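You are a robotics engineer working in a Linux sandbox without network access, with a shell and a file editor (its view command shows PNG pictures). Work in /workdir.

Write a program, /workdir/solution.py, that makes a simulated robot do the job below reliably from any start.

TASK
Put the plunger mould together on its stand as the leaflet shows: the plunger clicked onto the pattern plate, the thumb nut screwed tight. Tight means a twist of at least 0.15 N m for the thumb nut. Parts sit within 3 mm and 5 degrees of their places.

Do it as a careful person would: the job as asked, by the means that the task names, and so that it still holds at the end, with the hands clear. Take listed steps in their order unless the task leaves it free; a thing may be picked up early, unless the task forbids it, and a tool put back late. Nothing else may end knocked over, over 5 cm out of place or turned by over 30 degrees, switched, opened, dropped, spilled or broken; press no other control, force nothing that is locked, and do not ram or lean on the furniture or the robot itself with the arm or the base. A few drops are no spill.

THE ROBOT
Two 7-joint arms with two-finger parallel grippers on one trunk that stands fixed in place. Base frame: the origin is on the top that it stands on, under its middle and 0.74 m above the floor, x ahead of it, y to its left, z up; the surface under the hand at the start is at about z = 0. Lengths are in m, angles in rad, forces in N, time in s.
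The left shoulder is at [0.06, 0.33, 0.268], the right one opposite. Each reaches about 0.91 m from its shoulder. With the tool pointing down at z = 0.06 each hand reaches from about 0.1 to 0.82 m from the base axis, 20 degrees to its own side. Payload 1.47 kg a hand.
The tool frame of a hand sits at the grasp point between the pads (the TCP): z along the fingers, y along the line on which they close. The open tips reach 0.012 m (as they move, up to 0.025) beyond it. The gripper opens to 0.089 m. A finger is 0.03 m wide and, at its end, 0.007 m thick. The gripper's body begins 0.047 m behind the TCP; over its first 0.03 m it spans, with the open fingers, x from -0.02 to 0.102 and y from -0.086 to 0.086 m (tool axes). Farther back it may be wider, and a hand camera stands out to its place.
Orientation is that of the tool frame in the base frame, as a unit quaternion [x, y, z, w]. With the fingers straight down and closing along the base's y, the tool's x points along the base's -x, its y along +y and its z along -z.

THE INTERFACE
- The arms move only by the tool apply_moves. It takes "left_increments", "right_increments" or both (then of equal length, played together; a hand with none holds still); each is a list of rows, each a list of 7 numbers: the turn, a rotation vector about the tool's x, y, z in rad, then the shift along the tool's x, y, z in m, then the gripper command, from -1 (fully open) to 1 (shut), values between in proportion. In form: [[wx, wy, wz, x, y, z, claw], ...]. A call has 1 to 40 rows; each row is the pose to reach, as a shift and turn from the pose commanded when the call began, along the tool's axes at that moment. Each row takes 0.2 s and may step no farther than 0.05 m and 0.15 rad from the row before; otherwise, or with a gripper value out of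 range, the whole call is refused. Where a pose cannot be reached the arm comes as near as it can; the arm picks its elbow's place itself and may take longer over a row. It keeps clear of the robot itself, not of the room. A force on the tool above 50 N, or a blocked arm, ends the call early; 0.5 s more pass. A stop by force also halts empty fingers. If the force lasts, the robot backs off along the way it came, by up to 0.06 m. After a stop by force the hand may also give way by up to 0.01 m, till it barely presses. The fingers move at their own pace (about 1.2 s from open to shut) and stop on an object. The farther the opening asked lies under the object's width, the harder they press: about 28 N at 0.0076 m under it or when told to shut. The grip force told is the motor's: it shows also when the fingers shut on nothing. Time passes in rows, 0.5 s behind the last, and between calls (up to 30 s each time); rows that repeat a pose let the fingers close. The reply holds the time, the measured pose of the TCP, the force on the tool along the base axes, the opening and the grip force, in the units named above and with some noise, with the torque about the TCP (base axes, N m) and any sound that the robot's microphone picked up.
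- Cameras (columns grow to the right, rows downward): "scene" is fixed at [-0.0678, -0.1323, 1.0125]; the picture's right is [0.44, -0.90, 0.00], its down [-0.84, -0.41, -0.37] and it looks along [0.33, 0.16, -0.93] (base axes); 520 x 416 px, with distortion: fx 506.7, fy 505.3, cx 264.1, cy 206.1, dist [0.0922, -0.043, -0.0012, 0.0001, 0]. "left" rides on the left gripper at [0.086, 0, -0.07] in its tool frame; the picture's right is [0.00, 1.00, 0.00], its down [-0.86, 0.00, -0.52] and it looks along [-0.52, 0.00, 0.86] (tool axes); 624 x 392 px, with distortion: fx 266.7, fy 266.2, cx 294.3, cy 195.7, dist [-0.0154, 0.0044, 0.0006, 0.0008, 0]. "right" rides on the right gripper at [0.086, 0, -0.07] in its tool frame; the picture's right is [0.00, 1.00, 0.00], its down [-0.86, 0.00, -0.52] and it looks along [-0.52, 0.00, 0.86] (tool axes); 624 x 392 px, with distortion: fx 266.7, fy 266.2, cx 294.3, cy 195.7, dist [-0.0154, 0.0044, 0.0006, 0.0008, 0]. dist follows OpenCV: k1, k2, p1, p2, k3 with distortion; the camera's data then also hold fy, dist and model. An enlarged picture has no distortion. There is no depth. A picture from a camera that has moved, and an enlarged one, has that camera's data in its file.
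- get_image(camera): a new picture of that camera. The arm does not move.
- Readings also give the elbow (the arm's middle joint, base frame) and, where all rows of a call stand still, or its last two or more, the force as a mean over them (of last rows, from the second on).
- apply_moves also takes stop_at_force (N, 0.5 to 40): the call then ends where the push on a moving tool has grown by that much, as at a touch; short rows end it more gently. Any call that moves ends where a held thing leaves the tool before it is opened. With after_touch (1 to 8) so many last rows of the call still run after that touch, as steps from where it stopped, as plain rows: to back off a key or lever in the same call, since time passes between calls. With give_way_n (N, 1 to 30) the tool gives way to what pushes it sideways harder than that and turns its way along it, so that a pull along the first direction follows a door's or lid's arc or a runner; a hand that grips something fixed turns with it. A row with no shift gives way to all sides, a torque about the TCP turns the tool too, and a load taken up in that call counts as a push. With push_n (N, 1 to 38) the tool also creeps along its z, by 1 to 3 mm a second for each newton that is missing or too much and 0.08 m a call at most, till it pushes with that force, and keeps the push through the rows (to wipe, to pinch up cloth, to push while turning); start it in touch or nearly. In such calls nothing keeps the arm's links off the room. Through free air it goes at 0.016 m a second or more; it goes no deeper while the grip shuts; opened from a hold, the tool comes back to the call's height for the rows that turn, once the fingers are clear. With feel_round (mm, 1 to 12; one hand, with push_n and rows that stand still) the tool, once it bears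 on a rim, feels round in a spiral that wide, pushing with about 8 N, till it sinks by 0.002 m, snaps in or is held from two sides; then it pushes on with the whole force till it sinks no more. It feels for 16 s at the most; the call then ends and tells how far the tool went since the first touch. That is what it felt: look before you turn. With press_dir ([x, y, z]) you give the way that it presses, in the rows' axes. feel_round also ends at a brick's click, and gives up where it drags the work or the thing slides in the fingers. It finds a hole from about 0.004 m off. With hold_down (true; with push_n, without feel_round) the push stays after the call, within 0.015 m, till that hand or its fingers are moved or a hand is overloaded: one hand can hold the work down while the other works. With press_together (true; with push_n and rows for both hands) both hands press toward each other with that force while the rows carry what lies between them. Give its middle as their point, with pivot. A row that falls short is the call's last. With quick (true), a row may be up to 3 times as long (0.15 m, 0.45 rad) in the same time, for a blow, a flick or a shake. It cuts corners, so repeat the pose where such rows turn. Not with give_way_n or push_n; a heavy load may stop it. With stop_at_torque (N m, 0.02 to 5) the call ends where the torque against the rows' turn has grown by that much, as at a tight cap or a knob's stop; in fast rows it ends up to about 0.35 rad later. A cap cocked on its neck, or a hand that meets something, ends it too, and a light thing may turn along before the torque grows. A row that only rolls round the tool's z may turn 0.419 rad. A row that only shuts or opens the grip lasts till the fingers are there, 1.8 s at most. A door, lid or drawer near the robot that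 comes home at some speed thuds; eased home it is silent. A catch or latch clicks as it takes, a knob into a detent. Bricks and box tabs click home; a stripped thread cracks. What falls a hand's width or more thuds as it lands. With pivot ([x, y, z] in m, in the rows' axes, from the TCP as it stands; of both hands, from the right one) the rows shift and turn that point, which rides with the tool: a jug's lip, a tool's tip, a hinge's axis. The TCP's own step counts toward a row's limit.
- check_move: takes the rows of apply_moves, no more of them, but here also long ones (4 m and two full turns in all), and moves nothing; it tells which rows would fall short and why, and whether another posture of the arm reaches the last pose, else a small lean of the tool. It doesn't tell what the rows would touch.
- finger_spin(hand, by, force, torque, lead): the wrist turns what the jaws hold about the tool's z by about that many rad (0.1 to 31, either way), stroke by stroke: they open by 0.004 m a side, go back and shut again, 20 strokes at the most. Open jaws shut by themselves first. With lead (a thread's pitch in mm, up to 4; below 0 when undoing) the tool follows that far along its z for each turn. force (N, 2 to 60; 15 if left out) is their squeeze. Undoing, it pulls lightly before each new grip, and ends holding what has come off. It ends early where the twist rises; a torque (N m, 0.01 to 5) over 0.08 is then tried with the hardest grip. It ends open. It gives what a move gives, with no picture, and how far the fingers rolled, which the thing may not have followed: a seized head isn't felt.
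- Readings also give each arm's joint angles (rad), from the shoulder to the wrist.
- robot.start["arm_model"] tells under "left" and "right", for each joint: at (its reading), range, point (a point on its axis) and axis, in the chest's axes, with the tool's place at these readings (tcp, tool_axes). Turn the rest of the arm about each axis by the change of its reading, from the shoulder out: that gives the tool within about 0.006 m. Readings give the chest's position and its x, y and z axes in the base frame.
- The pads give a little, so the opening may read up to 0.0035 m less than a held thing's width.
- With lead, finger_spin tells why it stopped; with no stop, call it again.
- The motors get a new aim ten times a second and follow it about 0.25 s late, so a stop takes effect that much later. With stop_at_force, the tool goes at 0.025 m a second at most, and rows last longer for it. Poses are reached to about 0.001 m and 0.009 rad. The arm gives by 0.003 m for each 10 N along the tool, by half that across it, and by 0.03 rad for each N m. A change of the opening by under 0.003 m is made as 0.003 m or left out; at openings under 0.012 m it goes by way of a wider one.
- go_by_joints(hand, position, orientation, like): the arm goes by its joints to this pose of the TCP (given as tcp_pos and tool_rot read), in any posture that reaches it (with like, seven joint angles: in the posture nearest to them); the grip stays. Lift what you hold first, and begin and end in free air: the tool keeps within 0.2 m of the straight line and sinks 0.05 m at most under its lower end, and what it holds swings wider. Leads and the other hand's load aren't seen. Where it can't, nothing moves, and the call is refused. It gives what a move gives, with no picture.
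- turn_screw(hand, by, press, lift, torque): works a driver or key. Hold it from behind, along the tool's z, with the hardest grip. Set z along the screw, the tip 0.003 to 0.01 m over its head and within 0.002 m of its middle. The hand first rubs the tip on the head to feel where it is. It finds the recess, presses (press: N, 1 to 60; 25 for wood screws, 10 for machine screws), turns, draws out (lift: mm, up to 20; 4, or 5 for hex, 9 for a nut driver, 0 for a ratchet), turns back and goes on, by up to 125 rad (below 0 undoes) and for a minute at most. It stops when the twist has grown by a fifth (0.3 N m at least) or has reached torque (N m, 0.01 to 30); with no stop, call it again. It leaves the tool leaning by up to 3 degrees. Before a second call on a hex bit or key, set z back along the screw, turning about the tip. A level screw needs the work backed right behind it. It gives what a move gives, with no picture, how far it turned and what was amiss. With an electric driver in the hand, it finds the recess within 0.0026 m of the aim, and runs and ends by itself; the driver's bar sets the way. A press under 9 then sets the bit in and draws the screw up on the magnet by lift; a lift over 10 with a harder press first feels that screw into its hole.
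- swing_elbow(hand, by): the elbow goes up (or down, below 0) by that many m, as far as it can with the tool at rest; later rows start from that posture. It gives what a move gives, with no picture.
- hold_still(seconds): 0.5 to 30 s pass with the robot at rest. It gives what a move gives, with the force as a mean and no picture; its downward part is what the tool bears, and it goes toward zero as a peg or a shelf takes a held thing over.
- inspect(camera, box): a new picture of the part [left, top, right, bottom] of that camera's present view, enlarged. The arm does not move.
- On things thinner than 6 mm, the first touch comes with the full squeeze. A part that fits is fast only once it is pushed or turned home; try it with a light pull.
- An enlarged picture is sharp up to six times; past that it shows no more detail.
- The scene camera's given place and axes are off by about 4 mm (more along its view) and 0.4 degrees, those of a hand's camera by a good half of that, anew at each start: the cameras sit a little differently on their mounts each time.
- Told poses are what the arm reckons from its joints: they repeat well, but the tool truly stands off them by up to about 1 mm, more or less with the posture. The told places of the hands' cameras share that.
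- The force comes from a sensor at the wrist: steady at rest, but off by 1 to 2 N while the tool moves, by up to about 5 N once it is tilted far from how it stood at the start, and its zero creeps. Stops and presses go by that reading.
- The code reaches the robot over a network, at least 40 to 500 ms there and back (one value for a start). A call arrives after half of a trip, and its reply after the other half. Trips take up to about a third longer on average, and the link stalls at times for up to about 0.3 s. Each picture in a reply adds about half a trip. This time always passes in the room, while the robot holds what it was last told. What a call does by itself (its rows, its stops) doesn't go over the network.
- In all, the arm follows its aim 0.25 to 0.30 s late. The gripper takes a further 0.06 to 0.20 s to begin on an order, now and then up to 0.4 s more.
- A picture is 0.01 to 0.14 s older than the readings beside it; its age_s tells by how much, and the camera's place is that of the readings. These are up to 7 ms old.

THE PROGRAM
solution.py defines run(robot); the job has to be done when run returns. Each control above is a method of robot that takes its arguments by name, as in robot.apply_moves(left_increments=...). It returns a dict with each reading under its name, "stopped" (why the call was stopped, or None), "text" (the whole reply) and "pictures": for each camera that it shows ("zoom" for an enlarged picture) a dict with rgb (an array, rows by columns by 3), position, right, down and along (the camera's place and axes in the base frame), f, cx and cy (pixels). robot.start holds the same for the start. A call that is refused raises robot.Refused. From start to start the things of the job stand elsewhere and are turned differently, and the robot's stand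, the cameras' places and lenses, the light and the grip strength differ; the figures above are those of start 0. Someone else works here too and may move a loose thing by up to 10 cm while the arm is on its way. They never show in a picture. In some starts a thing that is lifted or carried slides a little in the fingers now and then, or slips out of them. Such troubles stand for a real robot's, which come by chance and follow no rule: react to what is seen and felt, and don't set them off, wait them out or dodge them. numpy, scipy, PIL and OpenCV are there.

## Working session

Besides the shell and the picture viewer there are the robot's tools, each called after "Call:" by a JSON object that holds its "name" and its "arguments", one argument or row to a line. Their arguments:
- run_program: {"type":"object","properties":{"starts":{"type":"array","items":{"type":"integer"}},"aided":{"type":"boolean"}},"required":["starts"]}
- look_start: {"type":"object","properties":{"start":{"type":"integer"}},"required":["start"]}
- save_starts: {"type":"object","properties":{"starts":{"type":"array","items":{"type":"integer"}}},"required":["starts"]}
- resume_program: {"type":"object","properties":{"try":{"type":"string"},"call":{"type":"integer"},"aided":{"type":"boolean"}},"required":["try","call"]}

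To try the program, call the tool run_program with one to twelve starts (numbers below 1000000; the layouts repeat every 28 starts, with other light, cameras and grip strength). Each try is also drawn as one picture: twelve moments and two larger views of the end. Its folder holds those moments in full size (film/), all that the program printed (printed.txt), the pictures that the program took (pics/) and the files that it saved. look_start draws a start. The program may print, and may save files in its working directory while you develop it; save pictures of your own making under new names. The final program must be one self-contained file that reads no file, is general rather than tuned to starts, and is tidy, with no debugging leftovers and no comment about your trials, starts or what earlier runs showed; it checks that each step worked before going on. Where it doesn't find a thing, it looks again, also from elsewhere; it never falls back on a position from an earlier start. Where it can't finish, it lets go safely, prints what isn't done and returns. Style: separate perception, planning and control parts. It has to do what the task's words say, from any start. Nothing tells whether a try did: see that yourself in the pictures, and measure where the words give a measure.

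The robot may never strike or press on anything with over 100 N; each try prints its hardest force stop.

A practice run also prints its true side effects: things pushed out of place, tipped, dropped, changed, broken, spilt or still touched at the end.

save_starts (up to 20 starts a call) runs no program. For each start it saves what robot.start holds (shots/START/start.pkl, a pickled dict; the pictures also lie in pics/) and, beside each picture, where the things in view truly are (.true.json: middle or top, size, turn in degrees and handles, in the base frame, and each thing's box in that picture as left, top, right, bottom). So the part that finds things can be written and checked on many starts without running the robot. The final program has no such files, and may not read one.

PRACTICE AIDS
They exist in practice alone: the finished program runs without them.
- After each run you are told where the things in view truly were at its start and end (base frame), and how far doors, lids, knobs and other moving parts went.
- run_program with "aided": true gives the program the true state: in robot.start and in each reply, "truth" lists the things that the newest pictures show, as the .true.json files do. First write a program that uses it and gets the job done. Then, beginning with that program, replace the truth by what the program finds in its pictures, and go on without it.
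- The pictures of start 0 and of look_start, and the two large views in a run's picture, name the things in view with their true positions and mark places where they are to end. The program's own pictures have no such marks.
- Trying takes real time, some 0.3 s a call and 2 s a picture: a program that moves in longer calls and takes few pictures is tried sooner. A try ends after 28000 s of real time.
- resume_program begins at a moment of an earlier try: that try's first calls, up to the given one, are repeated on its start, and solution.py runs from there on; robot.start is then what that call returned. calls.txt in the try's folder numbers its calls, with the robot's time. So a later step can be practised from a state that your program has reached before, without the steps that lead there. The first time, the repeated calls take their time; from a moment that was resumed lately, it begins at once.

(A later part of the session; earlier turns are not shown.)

```bash
cd /workdir && cat src/35_plan.py; sed -n 1,260p src/40_sites.py
```

```text
def balls_along(capsules, spacing):
    return np.array([(*point, radius) for a, b, radius in capsules
                     for point in np.linspace(a, b, 1 + int(np.ceil(norm(np.subtract(a, b)) / (spacing * radius))))])


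def balls_of(thing):
    """Balls (x, y, z, radius) that fill a thing."""
    kind = thing.kind
    if kind.sides:
        size = min(kind.sides[1], 0.013)
        balls = [(x, y, kind.height / 2, 1.15 * size)
                 for x in np.linspace(size - kind.sides[0], kind.sides[0] - size, 5)
                 for y in np.unique(np.linspace(size - kind.sides[1], kind.sides[1] - size, 3))]
    else:
        balls = []
        for (radius, low), (_, high) in itertools.pairwise(kind.outline):
            size = min(radius, max((high - low) / 2, 0.007))
            if high - low > 0.003:
                heights = np.linspace(low, high, 2 * int(np.ceil((high - low) / size / 1.5)) + 1)[1::2]
                count = 1 if size > 0.9 * radius else int(np.ceil(4 * (radius - size) / size)) + 3
                balls += [(*point, size) for height in heights for point in circle(radius - size, height, count)]
    balls = np.array(balls)
    return np.c_[carry(thing.frame, balls[:, :3]), balls[:, 3]]


def posts_of(thing):
    """Upright cylinders (x, y, radius, top) on the table that cover a thing."""
    if thing.kind.sides or 0.3 < thing.tilt < np.pi - 0.3:
        top = 0.03 if thing.kind is BLOCK else 0
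        return [(x, y, radius, max(z + radius, top)) for x, y, z, radius in balls_of(thing)]
    return [(*piece.mean(0)[:2], norm(piece[:, :2] - piece.mean(0)[:2]).max(), piece[:, 2].max())
            for piece in thing.pieces()]


def gaps_between(centres, radii, balls):
    """The least gap of each stack of balls (n, k, 3) to the other balls."""
    square = np.sum(centres ** 2, -1)[..., None] + np.sum(balls[:, :3] ** 2, -1) - 2 * centres @ balls[:, :3].T
    return (np.sqrt(np.maximum(square, 0)) - radii[:, None] - balls[:, 3]).min((1, 2))


class Room:
    """Tells how clear postures of one arm are, with its opening and load, of all that it must not touch."""

    def __init__(self, chain, table, things, gap=FULL_GAP, load=None, other_arm=NO_BALLS, squeeze=False):
        """With a squeeze, the berths go down to where the fingers may just touch, or the robot may hold them back."""
        self.chain, self.table = chain, table
        self.thing_berth = -0.005 if squeeze else 0.002
        self.posts = np.array([post for thing in things for post in posts_of(thing)] + [(0, 0, 0, 0)])
        load_balls = NO_BALLS if load is None else balls_of(load)
        self.tool_balls = np.vstack([HAND_BODY, finger_balls(gap), load_balls])
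        other_foot = chain.foot * (1, -1, 1)
        column = [(other_foot, other_foot + 0.14 * Z, 0.094), (other_foot + 0.2 * Z, other_foot + 0.28 * Z, 0.085)]
        self.robot = np.vstack([balls_along(MAST, 0.9) + (0, 0, 0, 0.008), other_arm, balls_along(column, 0.5)])
        links = np.r_[chain.ball_links, np.full(len(self.tool_balls), 7)]
        self.moving = links >= 2
        self.bulky = np.arange(len(links)) < len(chain.ball_links) + len(HAND_BODY)
        self.carried = np.arange(len(links)) >= len(links) - len(load_balls)
        # The robot keeps its own parts farther from itself than a load has to stay, and its shoulders the farthest.
        self.leeway = 0.012 * self.carried + 0.014 * squeeze * (links == 7) - 0.022 * (links == 2)
        self.pairs = np.nonzero((links[None] - links[:, None] >= 3) & (links[None] >= 5))
        self.pair_berths = np.array([0.037, 0.016, 0.016, 0.008,
                                     0.008])[links[self.pairs[0]]] - self.leeway[self.pairs[1]]

    def gaps(self, joints):
        """For postures (n, 7): the gaps to spare toward the things, toward the table top, and toward all else."""
        if len(joints) > 200:
            return np.concatenate([self.gaps(part) for part in np.array_split(joints, len(joints) // 100)], 1)
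        centres, radii = self.chain.balls(joints, self.tool_balls)
        a, b = self.pairs
        rest = [(norm(centres[:, a] - centres[:, b]) - radii[a] - radii[b] - self.pair_berths).min(1)]
        centres, radii, bulky = centres[:, self.moving], radii[self.moving], self.bulky[self.moving]
        rest += [gaps_between(centres, radii - self.leeway[self.moving], self.robot)]
        easel = self.table.easel_distance(centres) - radii
        rest += [easel[:, bulky].min(1) - 0.012]
        overhang = np.where(self.carried[self.moving], 0.01, 0.2)
        rest += [(distance + (0.01 if wall else overhang) - centres @ normal - radii).min(1)
                 for normal, distance, wall in self.table.edges]
        rest += [(centres[..., 2] - radii)[:, bulky].min(1) - 0.006]
        aside = np.hypot(centres[..., :1] - self.posts[:, 0], centres[..., 1:2] - self.posts[:, 1]) - self.posts[:, 2]
        over = centres[..., 2:] - self.posts[:, 3]
        posts = np.hypot(np.maximum(aside, 0), np.maximum(over, 0)).min(2) - radii - 0.004 * bulky
        things = np.minimum(posts, easel).min(1) - self.thing_berth
        return np.array([things, (centres[..., 2] - radii).min(1), np.min(rest, 0)])

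    def travel_gap(self, joints):
        """The gap to spare on the move, when the table and its things get a wider berth."""
        return (self.gaps(joints) - [[0.012], [0.025], [0]]).min(0)

    def clear_between(self, a, b, least):
        centres, _ = self.chain.balls(np.linspace(a, b, 5), self.tool_balls)
        steps = 2 + int(norm(np.diff(centres, axis=0)).max(1).sum() / 0.012)
        postures = np.linspace(a, b, steps + 1)[1:-1]
        return self.travel_gap(postures[steps // 2 % 6::6] if steps > 12 else postures).min() >= least and (
            steps <= 12 or self.travel_gap(postures).min() >= least)


def joint_distance(a, b):
    return norm((a - b) * (1, 1, 0.8, 0.8, 0.6, 0.6, 0.25))


@functools.cache
def resting_postures(chain):
    """Postures with the hand high and pointing down, all round the arm's foot."""
    spots = [shift(chain.foot + reach * heading(bearing) + height * Z) @ turn(Z * bearing) @ turn(Y * np.pi)
             for reach in (0.22, 0.3, 0.4) for bearing in np.radians(np.arange(-160, 161, 20))
             for height in (0.22, 0.32, 0.45)]
    _, joints = chain.postures(np.array(spots), (0, -0.1, 0.1))
    return joints[chain.slack(joints) > 0.15]


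def crosses(a, b, leg):
    """Whether the straight joint move from a to b leads through the middle part of a leg (start, end)."""
    return joint_distance(np.linspace(a, b, 30), np.mean(leg, 0)).min() < 0.4 * joint_distance(*leg)


def lazy_route(lengths, free, budget):
    """The shortest route from node 0 to node 1, with its corners cut; or None. Edges are tried only when needed."""
    for _ in range(budget):
        _, before = dijkstra(lengths, indices=1, return_predecessors=True)
        if before[0] < 0:
            return None
        route = [0]
        while route[-1] != 1:
            route.append(before[route[-1]])
        blocked = next((edge for edge in itertools.pairwise(route) if not free(*edge)), None)
        if blocked is None:
            short = [0]
            while short[-1] != 1:
                short.append(next(node for node in route[::-1] if free(short[-1], node)))
            return short
        lengths[blocked] = lengths[blocked[::-1]] = 0
    return None


def find_path(room, start, goal, resting, barred, random):
    """Postures from start to goal with clear straight joint moves between them, none through a barred leg; or None."""
    chain = room.chain
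    ends = np.array([start, goal])
    if room.gaps(ends[1:]).min() < -0.002:
        return None
    allowed = np.minimum(room.travel_gap(ends) - 0.002, 0)
    lifted, reached = chain.solve(np.concatenate([shift(Z * rise) @ chain.tool(ends)
                                                  for rise in (0.04, 0.08, 0.14, 0.2)]),
                                  np.tile(ends, (4, 1)))
    lifted = lifted[reached]
    rolled = [np.c_[lifted[:, :6], np.full(len(lifted), end[6])] for end in ends]
    # A higher power prefers many short edges, which get round obstacles.
    for count, power in ((0, 1), (40, 1), (150, 3), (300, 3)):
        between = start + random.random((2 * count, 1)) * (goal - start)
        loose = between[:count] + random.normal(size=(count, 7)) * random.uniform(0.1, 0.8, (count, 1))
        high = np.c_[resting[random.integers(len(resting), size=count), :6], between[count:, 6]]
        nodes = np.vstack([lifted, *rolled, loose, high])
        nodes = np.vstack([ends, nodes[(chain.slack(nodes) > 0.05) & (room.travel_gap(nodes) > 0.01)]])

        @functools.cache
        def free(a, b):
            return (not any(crosses(nodes[a], nodes[b], leg) for leg in barred)
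                    and room.clear_between(nodes[a], nodes[b], min(allowed[0] * (a == 0), allowed[1] * (b == 1))))

        route = lazy_route(joint_distance(nodes[:, None], nodes[None]) ** power + 0.15 / power, free, 30 + count)
        if route:
            return nodes[route]
    return None


@dataclass(frozen=True)
class Grip:
    """A way to take a part between the pads, which close across its axis."""
    slant: float        # degrees between the fingers and its axis; below 0 the camera is toward its top
    height: float       # the point on its axis that the pads take
    width: float
    cost: float = 0.0
    lengthwise: bool = False    # a bar is taken by its length, not by its width
    by_ends: bool = False       # the pads close along its axis instead
    turning: bool = False       # the fingertips stay short, to clear the table when it has been turned over
    along: float = 0.0          # how far the pads stay back from its middle
    spare: float = 0.016        # how much wider than it the fingers open

    @property
    def opening(self):
        return min(self.width + self.spare, FULL_GAP)

    def lean(self, tilt):
        """How far from straight down the fingers point when the part has a tilt."""
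        return wrap(np.radians(abs(self.slant)) - tilt)

    def tool_in_part(self, part):
        """The tool's pose in the part's frame, with the fingers' lower corner just off the table."""
        tilt, lean = part.rest, self.lean(part.rest)
        room = place_of(part.kind.resting((0, 0), 0, tilt))[2] + self.height * np.cos(tilt) - 0.002
        sine, cosine = max(abs(np.sin(lean)), 1e-6), max(np.cos(lean), 0.1)
        across = np.clip((room - 0.005 * cosine) / sine, 0.0045,
                         0.0245) if self.turning else np.clip(room / 2 / sine, 0.0045, 0.015)
        inset = min((room - across * sine) / cosine, 0.005 if self.turning else 0.014)
        flip = 1 if self.slant >= 0 else -1
        pads = shift([-flip * np.sign(lean) * (0.015 - across), 0, inset - finger_reach(self.width)])
        back = -np.copysign(self.along, lean + 1e-6) * np.array([np.cos(tilt), 0, np.sin(tilt)])
        return (shift(Z * self.height) @ turn(Z * np.pi / 2 * self.lengthwise)
                @ turn(X * np.pi / 2 * self.by_ends) @ shift(back)
                @ turn(Y * (np.pi - np.radians(abs(self.slant)))) @ turn(Z * np.pi * (flip < 0)) @ pads)

    def load(self, part):
        """The part in the tool frame, when taken as it rests."""
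        return Thing(part.kind, inverse(self.tool_in_part(part)))


def grips(height, width, *slants, cost=0.0, **details):
    """Grips at the slants to either side, dearer in the order given."""
    return tuple(Grip(side * slant, height, width, cost + 0.8 * rank, **details)
                 for rank, slant in enumerate(slants) for side in ((1, -1) if slant % 180 else (1,)))


def turning_grips(height, width, tilt=0, **details):
    """Grips that turn a low part by a right angle to a tilt (degrees); with its camera under it a hand leans less."""
    return tuple(Grip(np.sign(lean) * tilt + lean, height, width, 2.0, turning=True, **details)
                 for lean in (-55, -61, 35, 29))


def end_grips(kind):
    """Grips by the two ends of a round part that lies on its side."""
    ends = functools.partial(grips, kind.height / 2, kind.height, by_ends=True, spare=0.012)
    return ends(90, 70, 110, cost=4.0) + ends(65, 115, cost=7.0, along=0.4 * kind.radius + 0.003)


def fallen_grips(kind, low, high, width):
    """Grips for a flat round part that lies on its rim or upside down, at two heights near its faces."""
    middle = (low + high) / 2
    return (turning_grips(high, width) + turning_grips(low, width, 90) + end_grips(kind)
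            + grips(middle, width, 90, 180, cost=1.0) + grips(middle, width, 70, 110, 160, cost=2.5, spare=0.008)
            + grips(middle, width, 180, 165, 150, cost=3.0, along=0.006, spare=0.008))


# The grips that put a part on the mould, and further ones that only move it or stand it up.
FITTING_GRIPS = {
    PLATE: grips(0.008, 0.047, 0, 12, 22), PLUNGER: grips(0.06, 0.010, 0),
    BARREL: (Grip(30, 0.056, 0.055), Grip(-30, 0.056, 0.055, 1.5)),
    SPRING: grips(0.036, 0.0156, 0, 15, 30), COLLAR: grips(0.007, 0.024, 0, 12, 22), HANDLE: grips(0.009, 0.022, 0),
    NUT: grips(0.014, 0.0265, 0)}
CRAMPED = {"cost": 2.5, "spare": 0.008}
MOVING_GRIPS = {
    STAND: grips(0.038, 0.045, 0, 20, 40),
    PLATE: (grips(0.008, 0.047, 32, 42) + grips(0.008, 0.047, 25, cost=2.0, along=0.007)
            + grips(0.008, 0.047, 0, 15, along=0.007, **CRAMPED) + fallen_grips(PLATE, 0.004, 0.008, 0.047)),
    PLUNGER: (grips(0.05, 0.010, 47, 65, 80, 102, 125) + grips(0.072, 0.010, 58, cost=1.0)
              + grips(0.072, 0.010, 80, 102, 125, 145, **CRAMPED) + grips(0.035, 0.010, 25, 60, 102, 125, **CRAMPED)
              + grips(0.006, 0.0465, 102, 125, 145, 75, cost=4.0, spare=0.01)),
    BARREL: (grips(0.056, 0.055, 0) + grips(0.045, 0.055, 45, 65) + grips(0.03, 0.055, 90, 115, 135, cost=1.0)
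             + grips(0.012, 0.055, 180, 150, 110, 80, **CRAMPED) + grips(0.054, 0.055, 15, 45, 70, 100, **CRAMPED)
             + end_grips(BARREL)),
    SPRING: (grips(0.03, 0.0156, 45, 65) + grips(0.03, 0.0156, 35, 55, 90, **CRAMPED)
             + grips(0.04, 0.0156, 35, 60, 90, **CRAMPED)
             + end_grips(SPRING)),
    COLLAR: (grips(0.007, 0.024, 32, 42) + grips(0.007, 0.024, 25, cost=2.0, along=0.006)
             + grips(0.007, 0.024, 0, 15, along=0.006, **CRAMPED)
             + turning_grips(0.008, 0.024) + grips(0.005, 0.024, 90, 70, **CRAMPED) + end_grips(COLLAR)),
    HANDLE: (grips(0.009, 0.022, 15, 30) + grips(0.009, 0.022, 0, 20, 40, cost=0.5, along=0.028)
             + grips(0.008, 0.079, 10, 22, 36, 90, 70, cost=1.0, lengthwise=True)
             + turning_grips(0.009, 0.079, lengthwise=True)
             + grips(0.007, 0.014, 90, 65, cost=3.0, lengthwise=True, by_ends=True, along=0.026)),
    NUT: (grips(0.012, 0.0265, 15, 30, 42) + grips(0.012, 0.0265, 32, cost=2.0, along=0.009)
          + grips(0.012, 0.0265, 0, 15, along=0.006, **CRAMPED) + fallen_grips(NUT, 0.008, 0.014, 0.0265))}
GRIPS = {kind: FITTING_GRIPS.get(kind, ()) + further for kind, further in MOVING_GRIPS.items()}
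YAWS = np.radians(np.arange(0, 360, 15))
MAX_FALL = 0.014        # of a part that cannot be lowered all the way to the table
NUDGE = 0.04            # how far the stand may be set aside
STROKE = np.pi / 2      # how far the wrist rolls at a time for the nut, and at most to match the handle to its square


def turns_of(part):
    """The part in each yaw that looks the same."""
    count = 24 if not part.kind.has_heading(part.rest) else 2 if part.kind.reversible else 1
    return [Thing(part.kind, turned_about(part.frame, Z * 2 * np.pi * k / count, part.middle)) for k in range(count)]


def layings(kind, spot, tilt):
    """The ways, other than its turns, in which a part can rest at a spot with a tilt."""
    count = 1 if not kind.has_heading(tilt) else 4 if kind.reversible else 8
    return [Thing(kind, kind.resting(spot, k * np.pi / 4, tilt)) for k in range(count)]


def next_tilt(part):
    """The next way of resting on a part's way to standing upright."""
    return LYING if part.rest > 0.75 * np.pi else UPRIGHT


def looking_at(tool, point, sight):
    """The tool's pose, shifted so that the point lies at sight in its frame."""
    return pose(tool[:3, :3], point - tool[:3, :3] @ sight)


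def placing(load, goal, tool):
    """The tool's pose that has the load, given in its frame, at the goal. A round load's yaw is left as in tool."""
    if load.kind.sides:
        return goal.frame @ inverse(load.frame)
    tool = turn(np.cross(axis_of(tool @ load.frame), axis_of(goal.frame))) @ tool
    return shift(goal.middle - load.moved(tool).middle) @ tool


def corners_of(thing):
    return np.concatenate(thing.pieces())


def fingertips(tool, gap):
    """The height of the fingers' lowest corner."""
    return carry(tool, [(x * 0.015, y * gap / 2, finger_reach(gap)) for x, y in SQUARE])[:, 2].min()


def line_to_part(part, tool, gap, lift):
    """The poses to look at a part from, to hover over it and to take it, with the fingers off the table."""
    tool = shift(Z * max(0.001 - fingertips(tool, gap), 0)) @ tool
    nearest = ((corners_of(part) - part.middle) @ axis_of(tool)).min()
    look = looking_at(tool, part.middle, np.array([0.005, 0, 0.07 - nearest]))
    look[2, 3] = max(look[2, 3], tool[2, 3] + lift + 0.02)
    return np.array([look, shift(Z * lift) @ tool, tool])


def fall_of(load, part, tool):
    """How far a load falls to where it is to rest, when the tool lets go of it."""
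    return load.moved(tool).middle[2] - part.middle[2]


def can_set_down(part, grip, tilt):
    """Whether a part that is taken with a grip can be set down with a tilt, where there is room all round."""
    load, there = grip.load(part), Thing(part.kind, part.kind.resting((0, 0), 0, tilt))
    tool, body = line_to_part(there, there.frame @ inverse(load.frame), grip.width, 0)[-1], np.array(HAND_BODY)
    return (abs(grip.lean(tilt)) < 1.3 and fall_of(load, there, tool) < MAX_FALL
            and np.min(carry(tool, body[:, :3])[:, 2] - body[:, 3]) > 0.006)


def line_to_seat(part, tool, top, gap):
    """The poses to look past the load at the mould's top from, to hover over it and to let go of the part."""
    load = carry(inverse(tool), corners_of(part)) - place_of(CAMERA)
    depth = load[:, 2].max() + 0.04
    sight = place_of(CAMERA) + (max(np.max(load[:, 0] / load[:, 2]) * depth + 0.03, -0.05), 0, depth)
    seat = place_of(part.frame)[2]
    rise = max(top[2] + 0.012 - seat, max(top[2], seat + part.kind.height) + 0.016 - fingertips(tool, gap))
    return np.array([looking_at(tool, top, sight), shift(Z * rise) @ tool, tool])


def line_to_handle(handle, slant):
    """The poses in which a hand comes up to the handle's end from the side, and holds it clear of the nut."""
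    lean = np.radians(abs(slant))
    corner = np.array([-0.016, 0, HANDLE.height - 0.001 - 0.014 / np.tan(lean)])
    flip = 1 if slant > 0 else -1
    tool = (handle.frame @ shift(corner) @ turn(Y * (np.pi - lean)) @ turn(Z * np.pi * (flip < 0))
            @ shift([flip * 0.015, 0, -finger_reach(0.022)]))
    back = handle.frame[:3, 0] * -1
    return np.array([shift(0.065 * back + 0.015 * Z) @ tool, shift(0.03 * back) @ tool, tool])


@dataclass(frozen=True, eq=False)
class Site:
    """A line of tool poses to a part, the first to look from and the last to act at, and the postures along it."""
    hand: str
    part: Thing
    poses: np.ndarray
    postures: np.ndarray
    cost: float


def follow_lines(lines, travel_room, leg_rooms, now, roll):
    """The ways in which an arm can follow lines of poses (n, 3, 4, 4): (index of the line, postures, cost).

    Each of the two legs has its room. At the end the wrist rolls on by roll.
    """
    chain = travel_room.chain
    index, joints = chain.postures(lines[:, 0])
    keep = chain.slack(joints) > 0.06
    if keep.any():
        keep[keep] = travel_room.travel_gap(joints[keep]) > 0
    index, trail = index[keep], joints[keep][:, None]
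    cost = 0.15 * joint_distance(trail[:, 0], now)
    worst = np.ones((3, len(index)))
    stops = [(room, lines[:, leg] + share * (lines[:, leg + 1] - lines[:, leg]))
             for leg, room in enumerate(leg_rooms) for share in (1 / 3, 2 / 3, 1)]
    stops += [(leg_rooms[-1], lines[:, -1] @ turn(Z * angle))
              for angle in np.linspace(0, roll, 1 + int(np.ceil(roll / 0.4)))[1:]]
    for room, targets in stops:
        if not len(index):
            return []
        joints, reached = chain.solve(targets[index], trail[:, -1], rounds=5)
        things, top, rest = room.gaps(joints)
        slack, stride = chain.slack(joints), joint_distance(joints, trail[:, -1])
        keep = reached & (things > 0) & (top > -0.002) & (rest > 0) & (slack > 0.02) & (stride < 0.45)
        worst = np.minimum(worst, [things / 0.012, rest / 0.05, slack / 0.6])[:, keep]
        index, trail, cost = index[keep], np.concatenate([trail, joints[:, None]],
                                                         1)[keep], (cost + 2 * stride ** 2)[keep]
    cramped = 3 * ((1 - worst) ** 2).sum(0) + 3 * (worst[2] < 0.16)
    awkward_wrist = 0.15 * np.abs(trail[:, -1, 4]) + 0.3 * (np.abs(trail[:, -1, 5]) < 0.25)
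    return list(zip(index, trail, cost + cramped + awkward_wrist))


@dataclass(eq=False)
class Body:
    """An arm as it stands."""
    chain: Chain
    joints: np.ndarray
    gap: float
    load: Thing = None      # in the tool frame

    def balls(self, joints=None, fingers=True):
        """Balls (x, y, z, radius) that fill it, as it stands or in all the given postures."""
        tool_balls = [HAND_BODY] + [finger_balls(self.gap)] * fingers + ([balls_of(self.load)] if self.load else [])
        centres, radii = self.chain.balls(np.atleast_2d(self.joints if joints is None else joints),
                                          np.vstack(tool_balls))
        return np.c_[centres.reshape(-1, 3), np.tile(radii, len(centres))]

    def berth(self, joints=None, hand=0.02, fingers=True):
        """Its balls, grown by what the other arm has to keep away from its links and from its hand."""
        balls = self.balls(joints, fingers).reshape(1 if joints is None else len(joints), -1, 4)
        links = np.where(self.chain.ball_links < 3, 0.042, 0.03)
        balls[..., 3] += np.r_[links, np.full(balls.shape[1] - len(links), hand)]
        return balls.reshape(-1, 4)


@dataclass(eq=False)
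class World:
    """What stands where: the loose things, and the stand with the parts put on it so far; both by their kind."""
    table: Table
    loose: dict
    mould: dict

    def things(self):
```

```bash
cd /workdir && sed -n 261,600p src/40_sites.py
```

```text
        return [*self.loose.values(), *self.mould.values()]

    def top(self):
        """The highest point on the mould's axis."""
        highest = max(self.mould.values(), key=lambda part: part.top[2])
        return highest.top

    def shift_mould(self, by, but=None):
        self.mould = {kind: part if kind is but else part.moved(shift(by)) for kind, part in self.mould.items()}

    def off_centre(self):
        """How far the parts stand aside of the stand's axis."""
        return (self.top() - self.mould[STAND].top) * (1, 1, 0)

    def is_over_mould(self, part):
        return bool(self.mould) and part.frame[2, 3] > 0.01 and norm((part.middle - self.top())[:2]) < 0.02

    def lift(self, part):
        """How far a part has to go straight up to be free."""
        return max(0.04, self.top()[2] + 0.015 - part.frame[2, 3]) if self.is_over_mould(part) else 0.04

    def seated(self, kind, yaw=0.0):
        """A part where it belongs."""
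        return Thing(kind, shift([*self.top()[:2], SEAT[kind]]) @ turn(Z * yaw))


@dataclass(frozen=True)
class Transfer:
    """One hand takes a part at one site and leaves it at another: on the mould, or on the table for now."""
    grip: Grip
    pick: Site
    drop: Site
    final: bool

    @property
    def cost(self):
        return self.grip.cost + self.pick.cost + self.drop.cost


def other(hand):
    return HANDS[hand == HANDS[0]]


def cheapest(options):
    return min(options, key=lambda option: option.cost, default=None)


class Planner:
    """Chooses hands, grips, sites and paths."""
    EASY = 6.0      # a transfer that costs no more is taken without looking for a way by the table

    def __init__(self, bodies, world):
        self.bodies, self.world = bodies, world
        self.resting = {hand: resting_postures(body.chain) for hand, body in bodies.items()}
        self.random = np.random.default_rng(0)
        self.failed = []        # sites at which something went wrong

    # ---- Paths ----

    def room(self, hand, other_arm=None):
        """The room of an arm as it is, beside the other arm as that is or beside the given balls."""
        body = self.bodies[hand]
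        other_arm = self.bodies[other(hand)].berth() if other_arm is None else other_arm
        return Room(body.chain, self.world.table, self.world.things(), body.gap, body.load, other_arm)

    def path(self, hand, goal, barred=()):
        """Postures that lead an arm to a goal, past the other arm and not by the barred legs; or None."""
        return find_path(self.room(hand), self.bodies[hand].joints, goal, self.resting[hand], barred, self.random)

    def retreats(self, hand, postures):
        """Postures in which an arm is out of the way of the other arm's postures, the nearest first."""
        body, busy = self.bodies[hand], self.bodies[other(hand)]
        if gaps_between(body.balls()[None, :, :3], body.balls()[:, 3], busy.balls(postures))[0] > 0.07:
            yield body.joints
        options = np.array([body.joints] + [np.r_[joints[:6], roll] for joints in self.resting[hand]
                                            for roll in (-1.6, 1.6)])
        gap = self.room(hand, busy.berth(postures)).travel_gap(options)
        gap = np.where(self.room(hand).travel_gap(options) > 0, gap, -1)
        cost = joint_distance(options, body.joints) - 40 * np.minimum(gap, 0.06)
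        order = [i for i in np.argsort(cost) if gap[i] > 0]
        yield from options[order[:9:3] + order[9::max(len(order) // 3, 1)]]

    def lookouts(self, hand, spot):
        """High postures over the table, about a spot first, in which the wrist can roll all the way round."""
        places = place_of(self.bodies[hand].chain.tool(self.resting[hand]))
        over = (places[:, 2] > 0.3) & (self.world.table.beyond(places) < -0.03)
        order = np.argsort(norm(places[over] - spot - self.random.normal(0, 0.1, 3)))
        return (joints for joints in self.resting[hand][over][order] if self.can_roll(hand, joints))

    def can_roll(self, hand, joints):
        return self.room(hand).travel_gap(np.array([np.r_[joints[:6], roll]
                                                    for roll in np.linspace(-3, 3, 13)])).min() > 0

    def is_clear(self, hand):
        """Whether a hand is clear of the table and its things."""
        things, top, _ = self.room(hand).gaps(self.bodies[hand].joints[None])
        return things[0] > 0.008 and top[0] > 0.02

    # ---- Sites ----

    def sites(self, hand, parts, lines, gap, touched, load=None, roll=0.0, partner=None, squeeze=False):
        """The sites at which a hand can work along one of the lines to the parts, the easiest first.

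        The partner is the other arm, if that works right beside it.
        """
        def room(without, carried, other_arm, tight):
            things = [thing for thing in self.world.things() if thing.kind not in without]
            return Room(self.bodies[hand].chain, self.world.table, things, gap, carried, other_arm, tight)

        wide, narrow = (partner.berth(), partner.berth(hand=0.008, fingers=False)) if partner else (NO_BALLS, NO_BALLS)
        legs = [room(touched, carried, narrow, squeeze) for carried in (load, None)]
        travel = room([parts[0].kind], None if squeeze else load, wide, False)
        ways = follow_lines(np.array(lines), travel, legs, self.bodies[hand].joints, roll)
        failed = [site.postures[-1] for site in self.failed if site.hand == hand]
        return sorted((Site(hand, parts[i], lines[i], trail,
                            cost + sum(2.5 * (joint_distance(trail, joints).min() < 0.3) for joints in failed))
                       for i, trail, cost in ways), key=lambda site: site.cost)

    def part_sites(self, hand, parts, load, grip, squeeze=False):
        """Where a hand has one of the parts in its fingers as the load: to take it from there, or to put it there."""
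        touched = (load.kind, *self.world.mould) if self.world.is_over_mould(parts[0]) else (load.kind,)
        lines = [line_to_part(part, part.frame @ inverse(load.frame), grip.width, self.world.lift(part))
                 for part in parts]
        fall = fall_of(load, parts[0], lines[0][-1])
        sites = self.sites(hand, parts, lines, grip.opening, touched, load, squeeze=squeeze) if fall < MAX_FALL else []
        return [replace(site, cost=site.cost + 300 * fall) for site in sites]

    def picks(self, part, ways=None, squeeze=False):
        """The best (grip, site) for each way (hand, grip), or each given one, to take a part; the easiest first."""
        ways = itertools.product(HANDS, GRIPS[part.kind]) if ways is None else ways
        found = [(grip, site) for hand, grip in ways if abs(grip.lean(part.rest)) < 1.1
                 for site in self.part_sites(hand, turns_of(part), grip.load(part), grip, squeeze)[:1]]
        return sorted(found, key=lambda pick: pick[0].cost + pick[1].cost)

    def seats(self, kind):
        """The best site for each way (hand, grip) that can put a part on the mould."""
        found, parts = {}, [self.world.seated(kind, yaw) for yaw in YAWS]
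        for hand, grip in itertools.product(HANDS, FITTING_GRIPS[kind]):
            load = grip.load(parts[0])
            lines = [line_to_seat(part, part.frame @ inverse(load.frame), self.world.top(), grip.opening)
                     for part in parts]
            for site in self.sites(hand, parts, lines, grip.opening, (kind, *self.world.mould), load,
                                   STROKE * (kind in (HANDLE, NUT)))[:1]:
                found[hand, grip] = site
        return found

    def viewpoint(self, kind):
        """A site from which a hand sees a part on the mould, however high it hangs there."""
        picks = self.picks(Thing(kind, shift(self.world.top())))
        if not picks:
            raise Trouble("no hand can look at the mould")
        return picks[0]

    def close_look(self, part):
        """A site from which a hand sees a loose part from close by."""
        others = [thing for thing in self.world.things() if thing.kind is not part.kind]
        tools = [turn(Z * yaw) @ turn(Y * (np.pi + lean)) for yaw in YAWS[::2] for lean in (-0.1, -0.4, 0.15)]
        for share, distance in itertools.product((0.9, 0.5), (0.08, 0.12, 0.17)):
            looks = [looking_at(tool, part.middle, Z * (part.kind.height / 2 + distance)) for tool in tools]
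            lines = [[look] * 3 for look in looks
                     if unobstructed(corners_of(part), place_of(look @ CAMERA), others).mean() > share]
            sites = [site for hand in HANDS if lines
                     for site in self.sites(hand, [part] * len(lines), lines, FULL_GAP, ())]
            if sites:
                return cheapest(sites)
        raise Trouble(f"no hand can look at the {part.kind.name}")

    # ---- Moving parts ----

    def free_spots(self, part, tilt, hands):
        """Places on the table with room for a part, the nearest and handiest for the hands first."""
        kind = part.kind
        spots = np.array([(x, y, 0) for x in np.arange(0.0, 0.62, 0.02) for y in np.arange(-0.6, 0.6, 0.02)])
        posts = np.array([post for thing in self.world.things() if thing.kind is not kind for post in posts_of(thing)]
                         + [(0, 0, 0.1, 1)] + [(*body.chain.foot[:2], 0.12, 1) for body in self.bodies.values()])
        room = np.min([(norm(spots[:, None, :2] - posts[:, :2]) - posts[:, 2]
                        - 0.3 * np.minimum(posts[:, 3], 0.1)).min(1),
                       self.world.table.easel_distance(spots) - 0.04, -self.world.table.beyond(spots) - 0.08], 0)
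        room -= norm(corners_of(Thing(kind, kind.resting((0, 0), 0, tilt)))[:, :2]).max()
        cost = sum((norm(spots - self.bodies[hand].chain.foot) - 0.36) ** 2
                   for hand in hands) * 10 - 6 * np.minimum(room, 0.07)
        cost += 0.5 * norm(spots - part.middle)
        chosen = []
        for i in np.argsort(cost):
            if room[i] > 0.012 and all(norm(spots[i] - spot) > 0.07 for spot in chosen):
                chosen.append(spots[i])
        return chosen[:10]

    def relay(self, part, picks, tilt, hands, onward_cost):
        """The best (cost, way) to put a part down elsewhere with a tilt, counting the cost of going on from there."""
        best, picks = (np.inf, None), [(grip, pick) for grip, pick in picks if can_set_down(part, grip, tilt)][:6]
        for rank, spot in enumerate(self.free_spots(part, tilt, hands) if picks else ()):
            for there in layings(part.kind, spot, tilt):
                if best[1] and (rank > 3 or best[0] < 2 * self.EASY):
                    return best
                ways = [Transfer(grip, pick, drop, False) for grip, pick in picks
                        for drop in self.part_sites(pick.hand, turns_of(there), grip.load(part), grip)[:1]]
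                if ways:
                    best = min(best, (cheapest(ways).cost + onward_cost(there), cheapest(ways)),
                               key=lambda found: found[0])
        return best

    def transfer(self, part):
        """The next move that brings a part nearer to the mould.

        That is onto the mould if a hand can do that easily; else nearer to upright, to where the next move is easy;
        else to such a place as it rests now; else it is a neighbour's move out of the way.
        """
        kind = part.kind
        seats = self.seats(kind)
        if not seats:
            raise Trouble(f"no hand can bring the {kind.name} to the mould")

        def fitting(thing):
            return cheapest(Transfer(grip, pick, seats[pick.hand, grip], True)
                            for grip, pick in self.picks(thing, seats))

        def onward_cost(thing):
            if thing.rest == UPRIGHT:
                return getattr(fitting(thing), "cost", np.inf)
            ways = [(hand, grip) for hand in HANDS
                    for grip in GRIPS[kind] if can_set_down(thing, grip, next_tilt(thing))]
            return min((grip.cost + pick.cost for grip, pick in self.picks(thing, ways)), default=np.inf)

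        def by_table(picks):
            hands = [min(seats, key=lambda way: seats[way].cost
                         + way[1].cost)[0]] + [pick.hand for _, pick in picks[:1]]
            cost, move = self.relay(part, picks, next_tilt(part), hands, onward_cost)
            if direct and direct.cost < cost + 2:
                return direct
            return move if move or part.rest == UPRIGHT else self.relay(part, picks, part.rest, hands, onward_cost)[1]

        direct = fitting(part) if part.rest == UPRIGHT else None
        if direct and direct.cost < self.EASY:
            return direct
        move = by_table(self.picks(part)) or self.clearing(part) or by_table(self.picks(part, squeeze=True))
        if not move:
            raise Trouble(f"no hand can take the {kind.name}")
        return move

    def clearing(self, part):
        """A move that takes another part away from one that it hems in, or None."""
        def distance(thing):
            return norm(thing.middle - part.middle)

        trial = Planner(self.bodies, replace(self.world, loose=dict(self.world.loose)))
        for thing in sorted(self.world.loose.values(), key=distance):
            if thing.kind in PARTS and 0 < distance(thing) < 0.2:
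                del trial.world.loose[thing.kind]
                if trial.picks(part):
                    return self.relay(thing, self.picks(thing), thing.rest, HANDS,
                                      lambda there: 0 if distance(there) > distance(thing) + 0.07 else np.inf)[1]
        return None

    def aside(self, hand, grip):
        """A site at which a hand can put its load down."""
        body = self.bodies[hand]
        kind, held = body.load.kind, body.load.moved(body.chain.tool(body.joints))
        for tilt in sorted(kind.tilts + kind.falls, key=lambda rest: abs(rest - held.tilt)):
            for spot in self.free_spots(held, tilt, [hand]):
                for site in self.part_sites(hand, [part for there in layings(kind, spot, tilt)
                                                   for part in turns_of(there)], body.load, grip)[:1]:
                    return site
        raise Trouble(f"there is no room to put the {kind.name} down")

    # ---- Screwing ----

    def tightening(self, handle_yaw):
        """The sites at which one hand holds the handle and the other turns the nut; the handle may turn for them."""
        grip = FITTING_GRIPS[NUT][0]
        nuts = turns_of(self.world.seated(NUT))
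        lines = [line_to_part(nut, nut.frame @ grip.tool_in_part(nut), grip.width, 0.03) for nut in nuts]
        handles = [self.world.seated(HANDLE, handle_yaw + yaw) for yaw in YAWS]
        holds = [replace(site, cost=site.cost + dear + 0.3 * (abs(wrap(site.part.yaw - handle_yaw, np.pi)) > 0.01))
                 for hand in HANDS if self.sites(other(hand), nuts, lines, grip.opening, self.world.mould, None, STROKE)
                 for slant, dear in ((90, 0.1), (75, 0), (60, 0.3), (-90, 1))
                 for site in self.sites(hand, handles, [line_to_handle(handle, slant) for handle in handles],
                                        0.04, self.world.mould)[:12]]
        best_cost, best, tried = np.inf, None, []
        for hold in sorted(holds, key=lambda site: site.cost):
            if hold.cost > best_cost - 1 or len(tried) > (15 if best else 60):
                break
            if any(hold.hand == site.hand and joint_distance(hold.postures[-1], site.postures[-1]) < 0.35
                   for site in tried):
                continue
            tried.append(hold)
            holder = replace(self.bodies[hold.hand], joints=hold.postures[-1], gap=0.03, load=None)
            for twist in self.sites(other(hold.hand), nuts, lines, grip.opening, self.world.mould,
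                                    None, STROKE, holder)[:1]:
                if hold.cost + twist.cost < best_cost:
                    best_cost, best = hold.cost + twist.cost, (hold, twist)
        if best is None:
            raise Trouble("the two hands cannot reach the handle and the nut together")
        return best

    # ---- The stand's place ----

    def workload(self, stand):
        """How hard it is to build the mould on a stand that stands so."""
        fixed = {kind: thing for kind, thing in self.world.loose.items() if kind not in PARTS}
        trial, cost = Planner(self.bodies, World(self.world.table, fixed, {STAND: stand})), 0.0
        for kind in PARTS:
            cost += min((site.cost for site in trial.seats(kind).values()), default=np.inf)
            if cost == np.inf:
                return cost
            trial.world.mould[kind] = trial.world.seated(kind)
        try:
            return cost + sum(site.cost for site in trial.tightening(0.0))
        except Trouble:
            return np.inf

    def stand_shift(self):
        """The (grip, site, shift) to set the empty stand a little aside, if that makes the work much easier."""
        stand = self.world.mould[STAND]
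        least, best = self.workload(stand) - 2.0, None
        if least < 1.8 * self.EASY:
            return None
        posts = np.array([post for thing in self.world.loose.values() for post in posts_of(thing)] + [(0, 0, 0.06, 1)]
                         + [(*body.chain.foot[:2], 0.07, 1) for body in self.bodies.values()])
        picks = [(grip, site) for hand in HANDS for grip in GRIPS[STAND]
                 for site in self.part_sites(hand, turns_of(stand), grip.load(stand), grip)[:40:4]]
        for by in (NUDGE * heading(bearing) for bearing in YAWS[::2]):
            there = stand.moved(shift(by))
            room = np.min(norm(there.middle[:2] - posts[:, :2]) - posts[:, 2]) - STAND.radius
            cost = self.workload(there) + 60 * max(0.03 - room, 0) if room > 0.005 else np.inf
            for grip, site in sorted(picks, key=lambda pick: pick[0].cost + pick[1].cost):
                if cost < least and self.part_sites(site.hand, [site.part.moved(shift(by))], grip.load(stand), grip):
                    least, best = cost, (grip, site, by)
        return best
```

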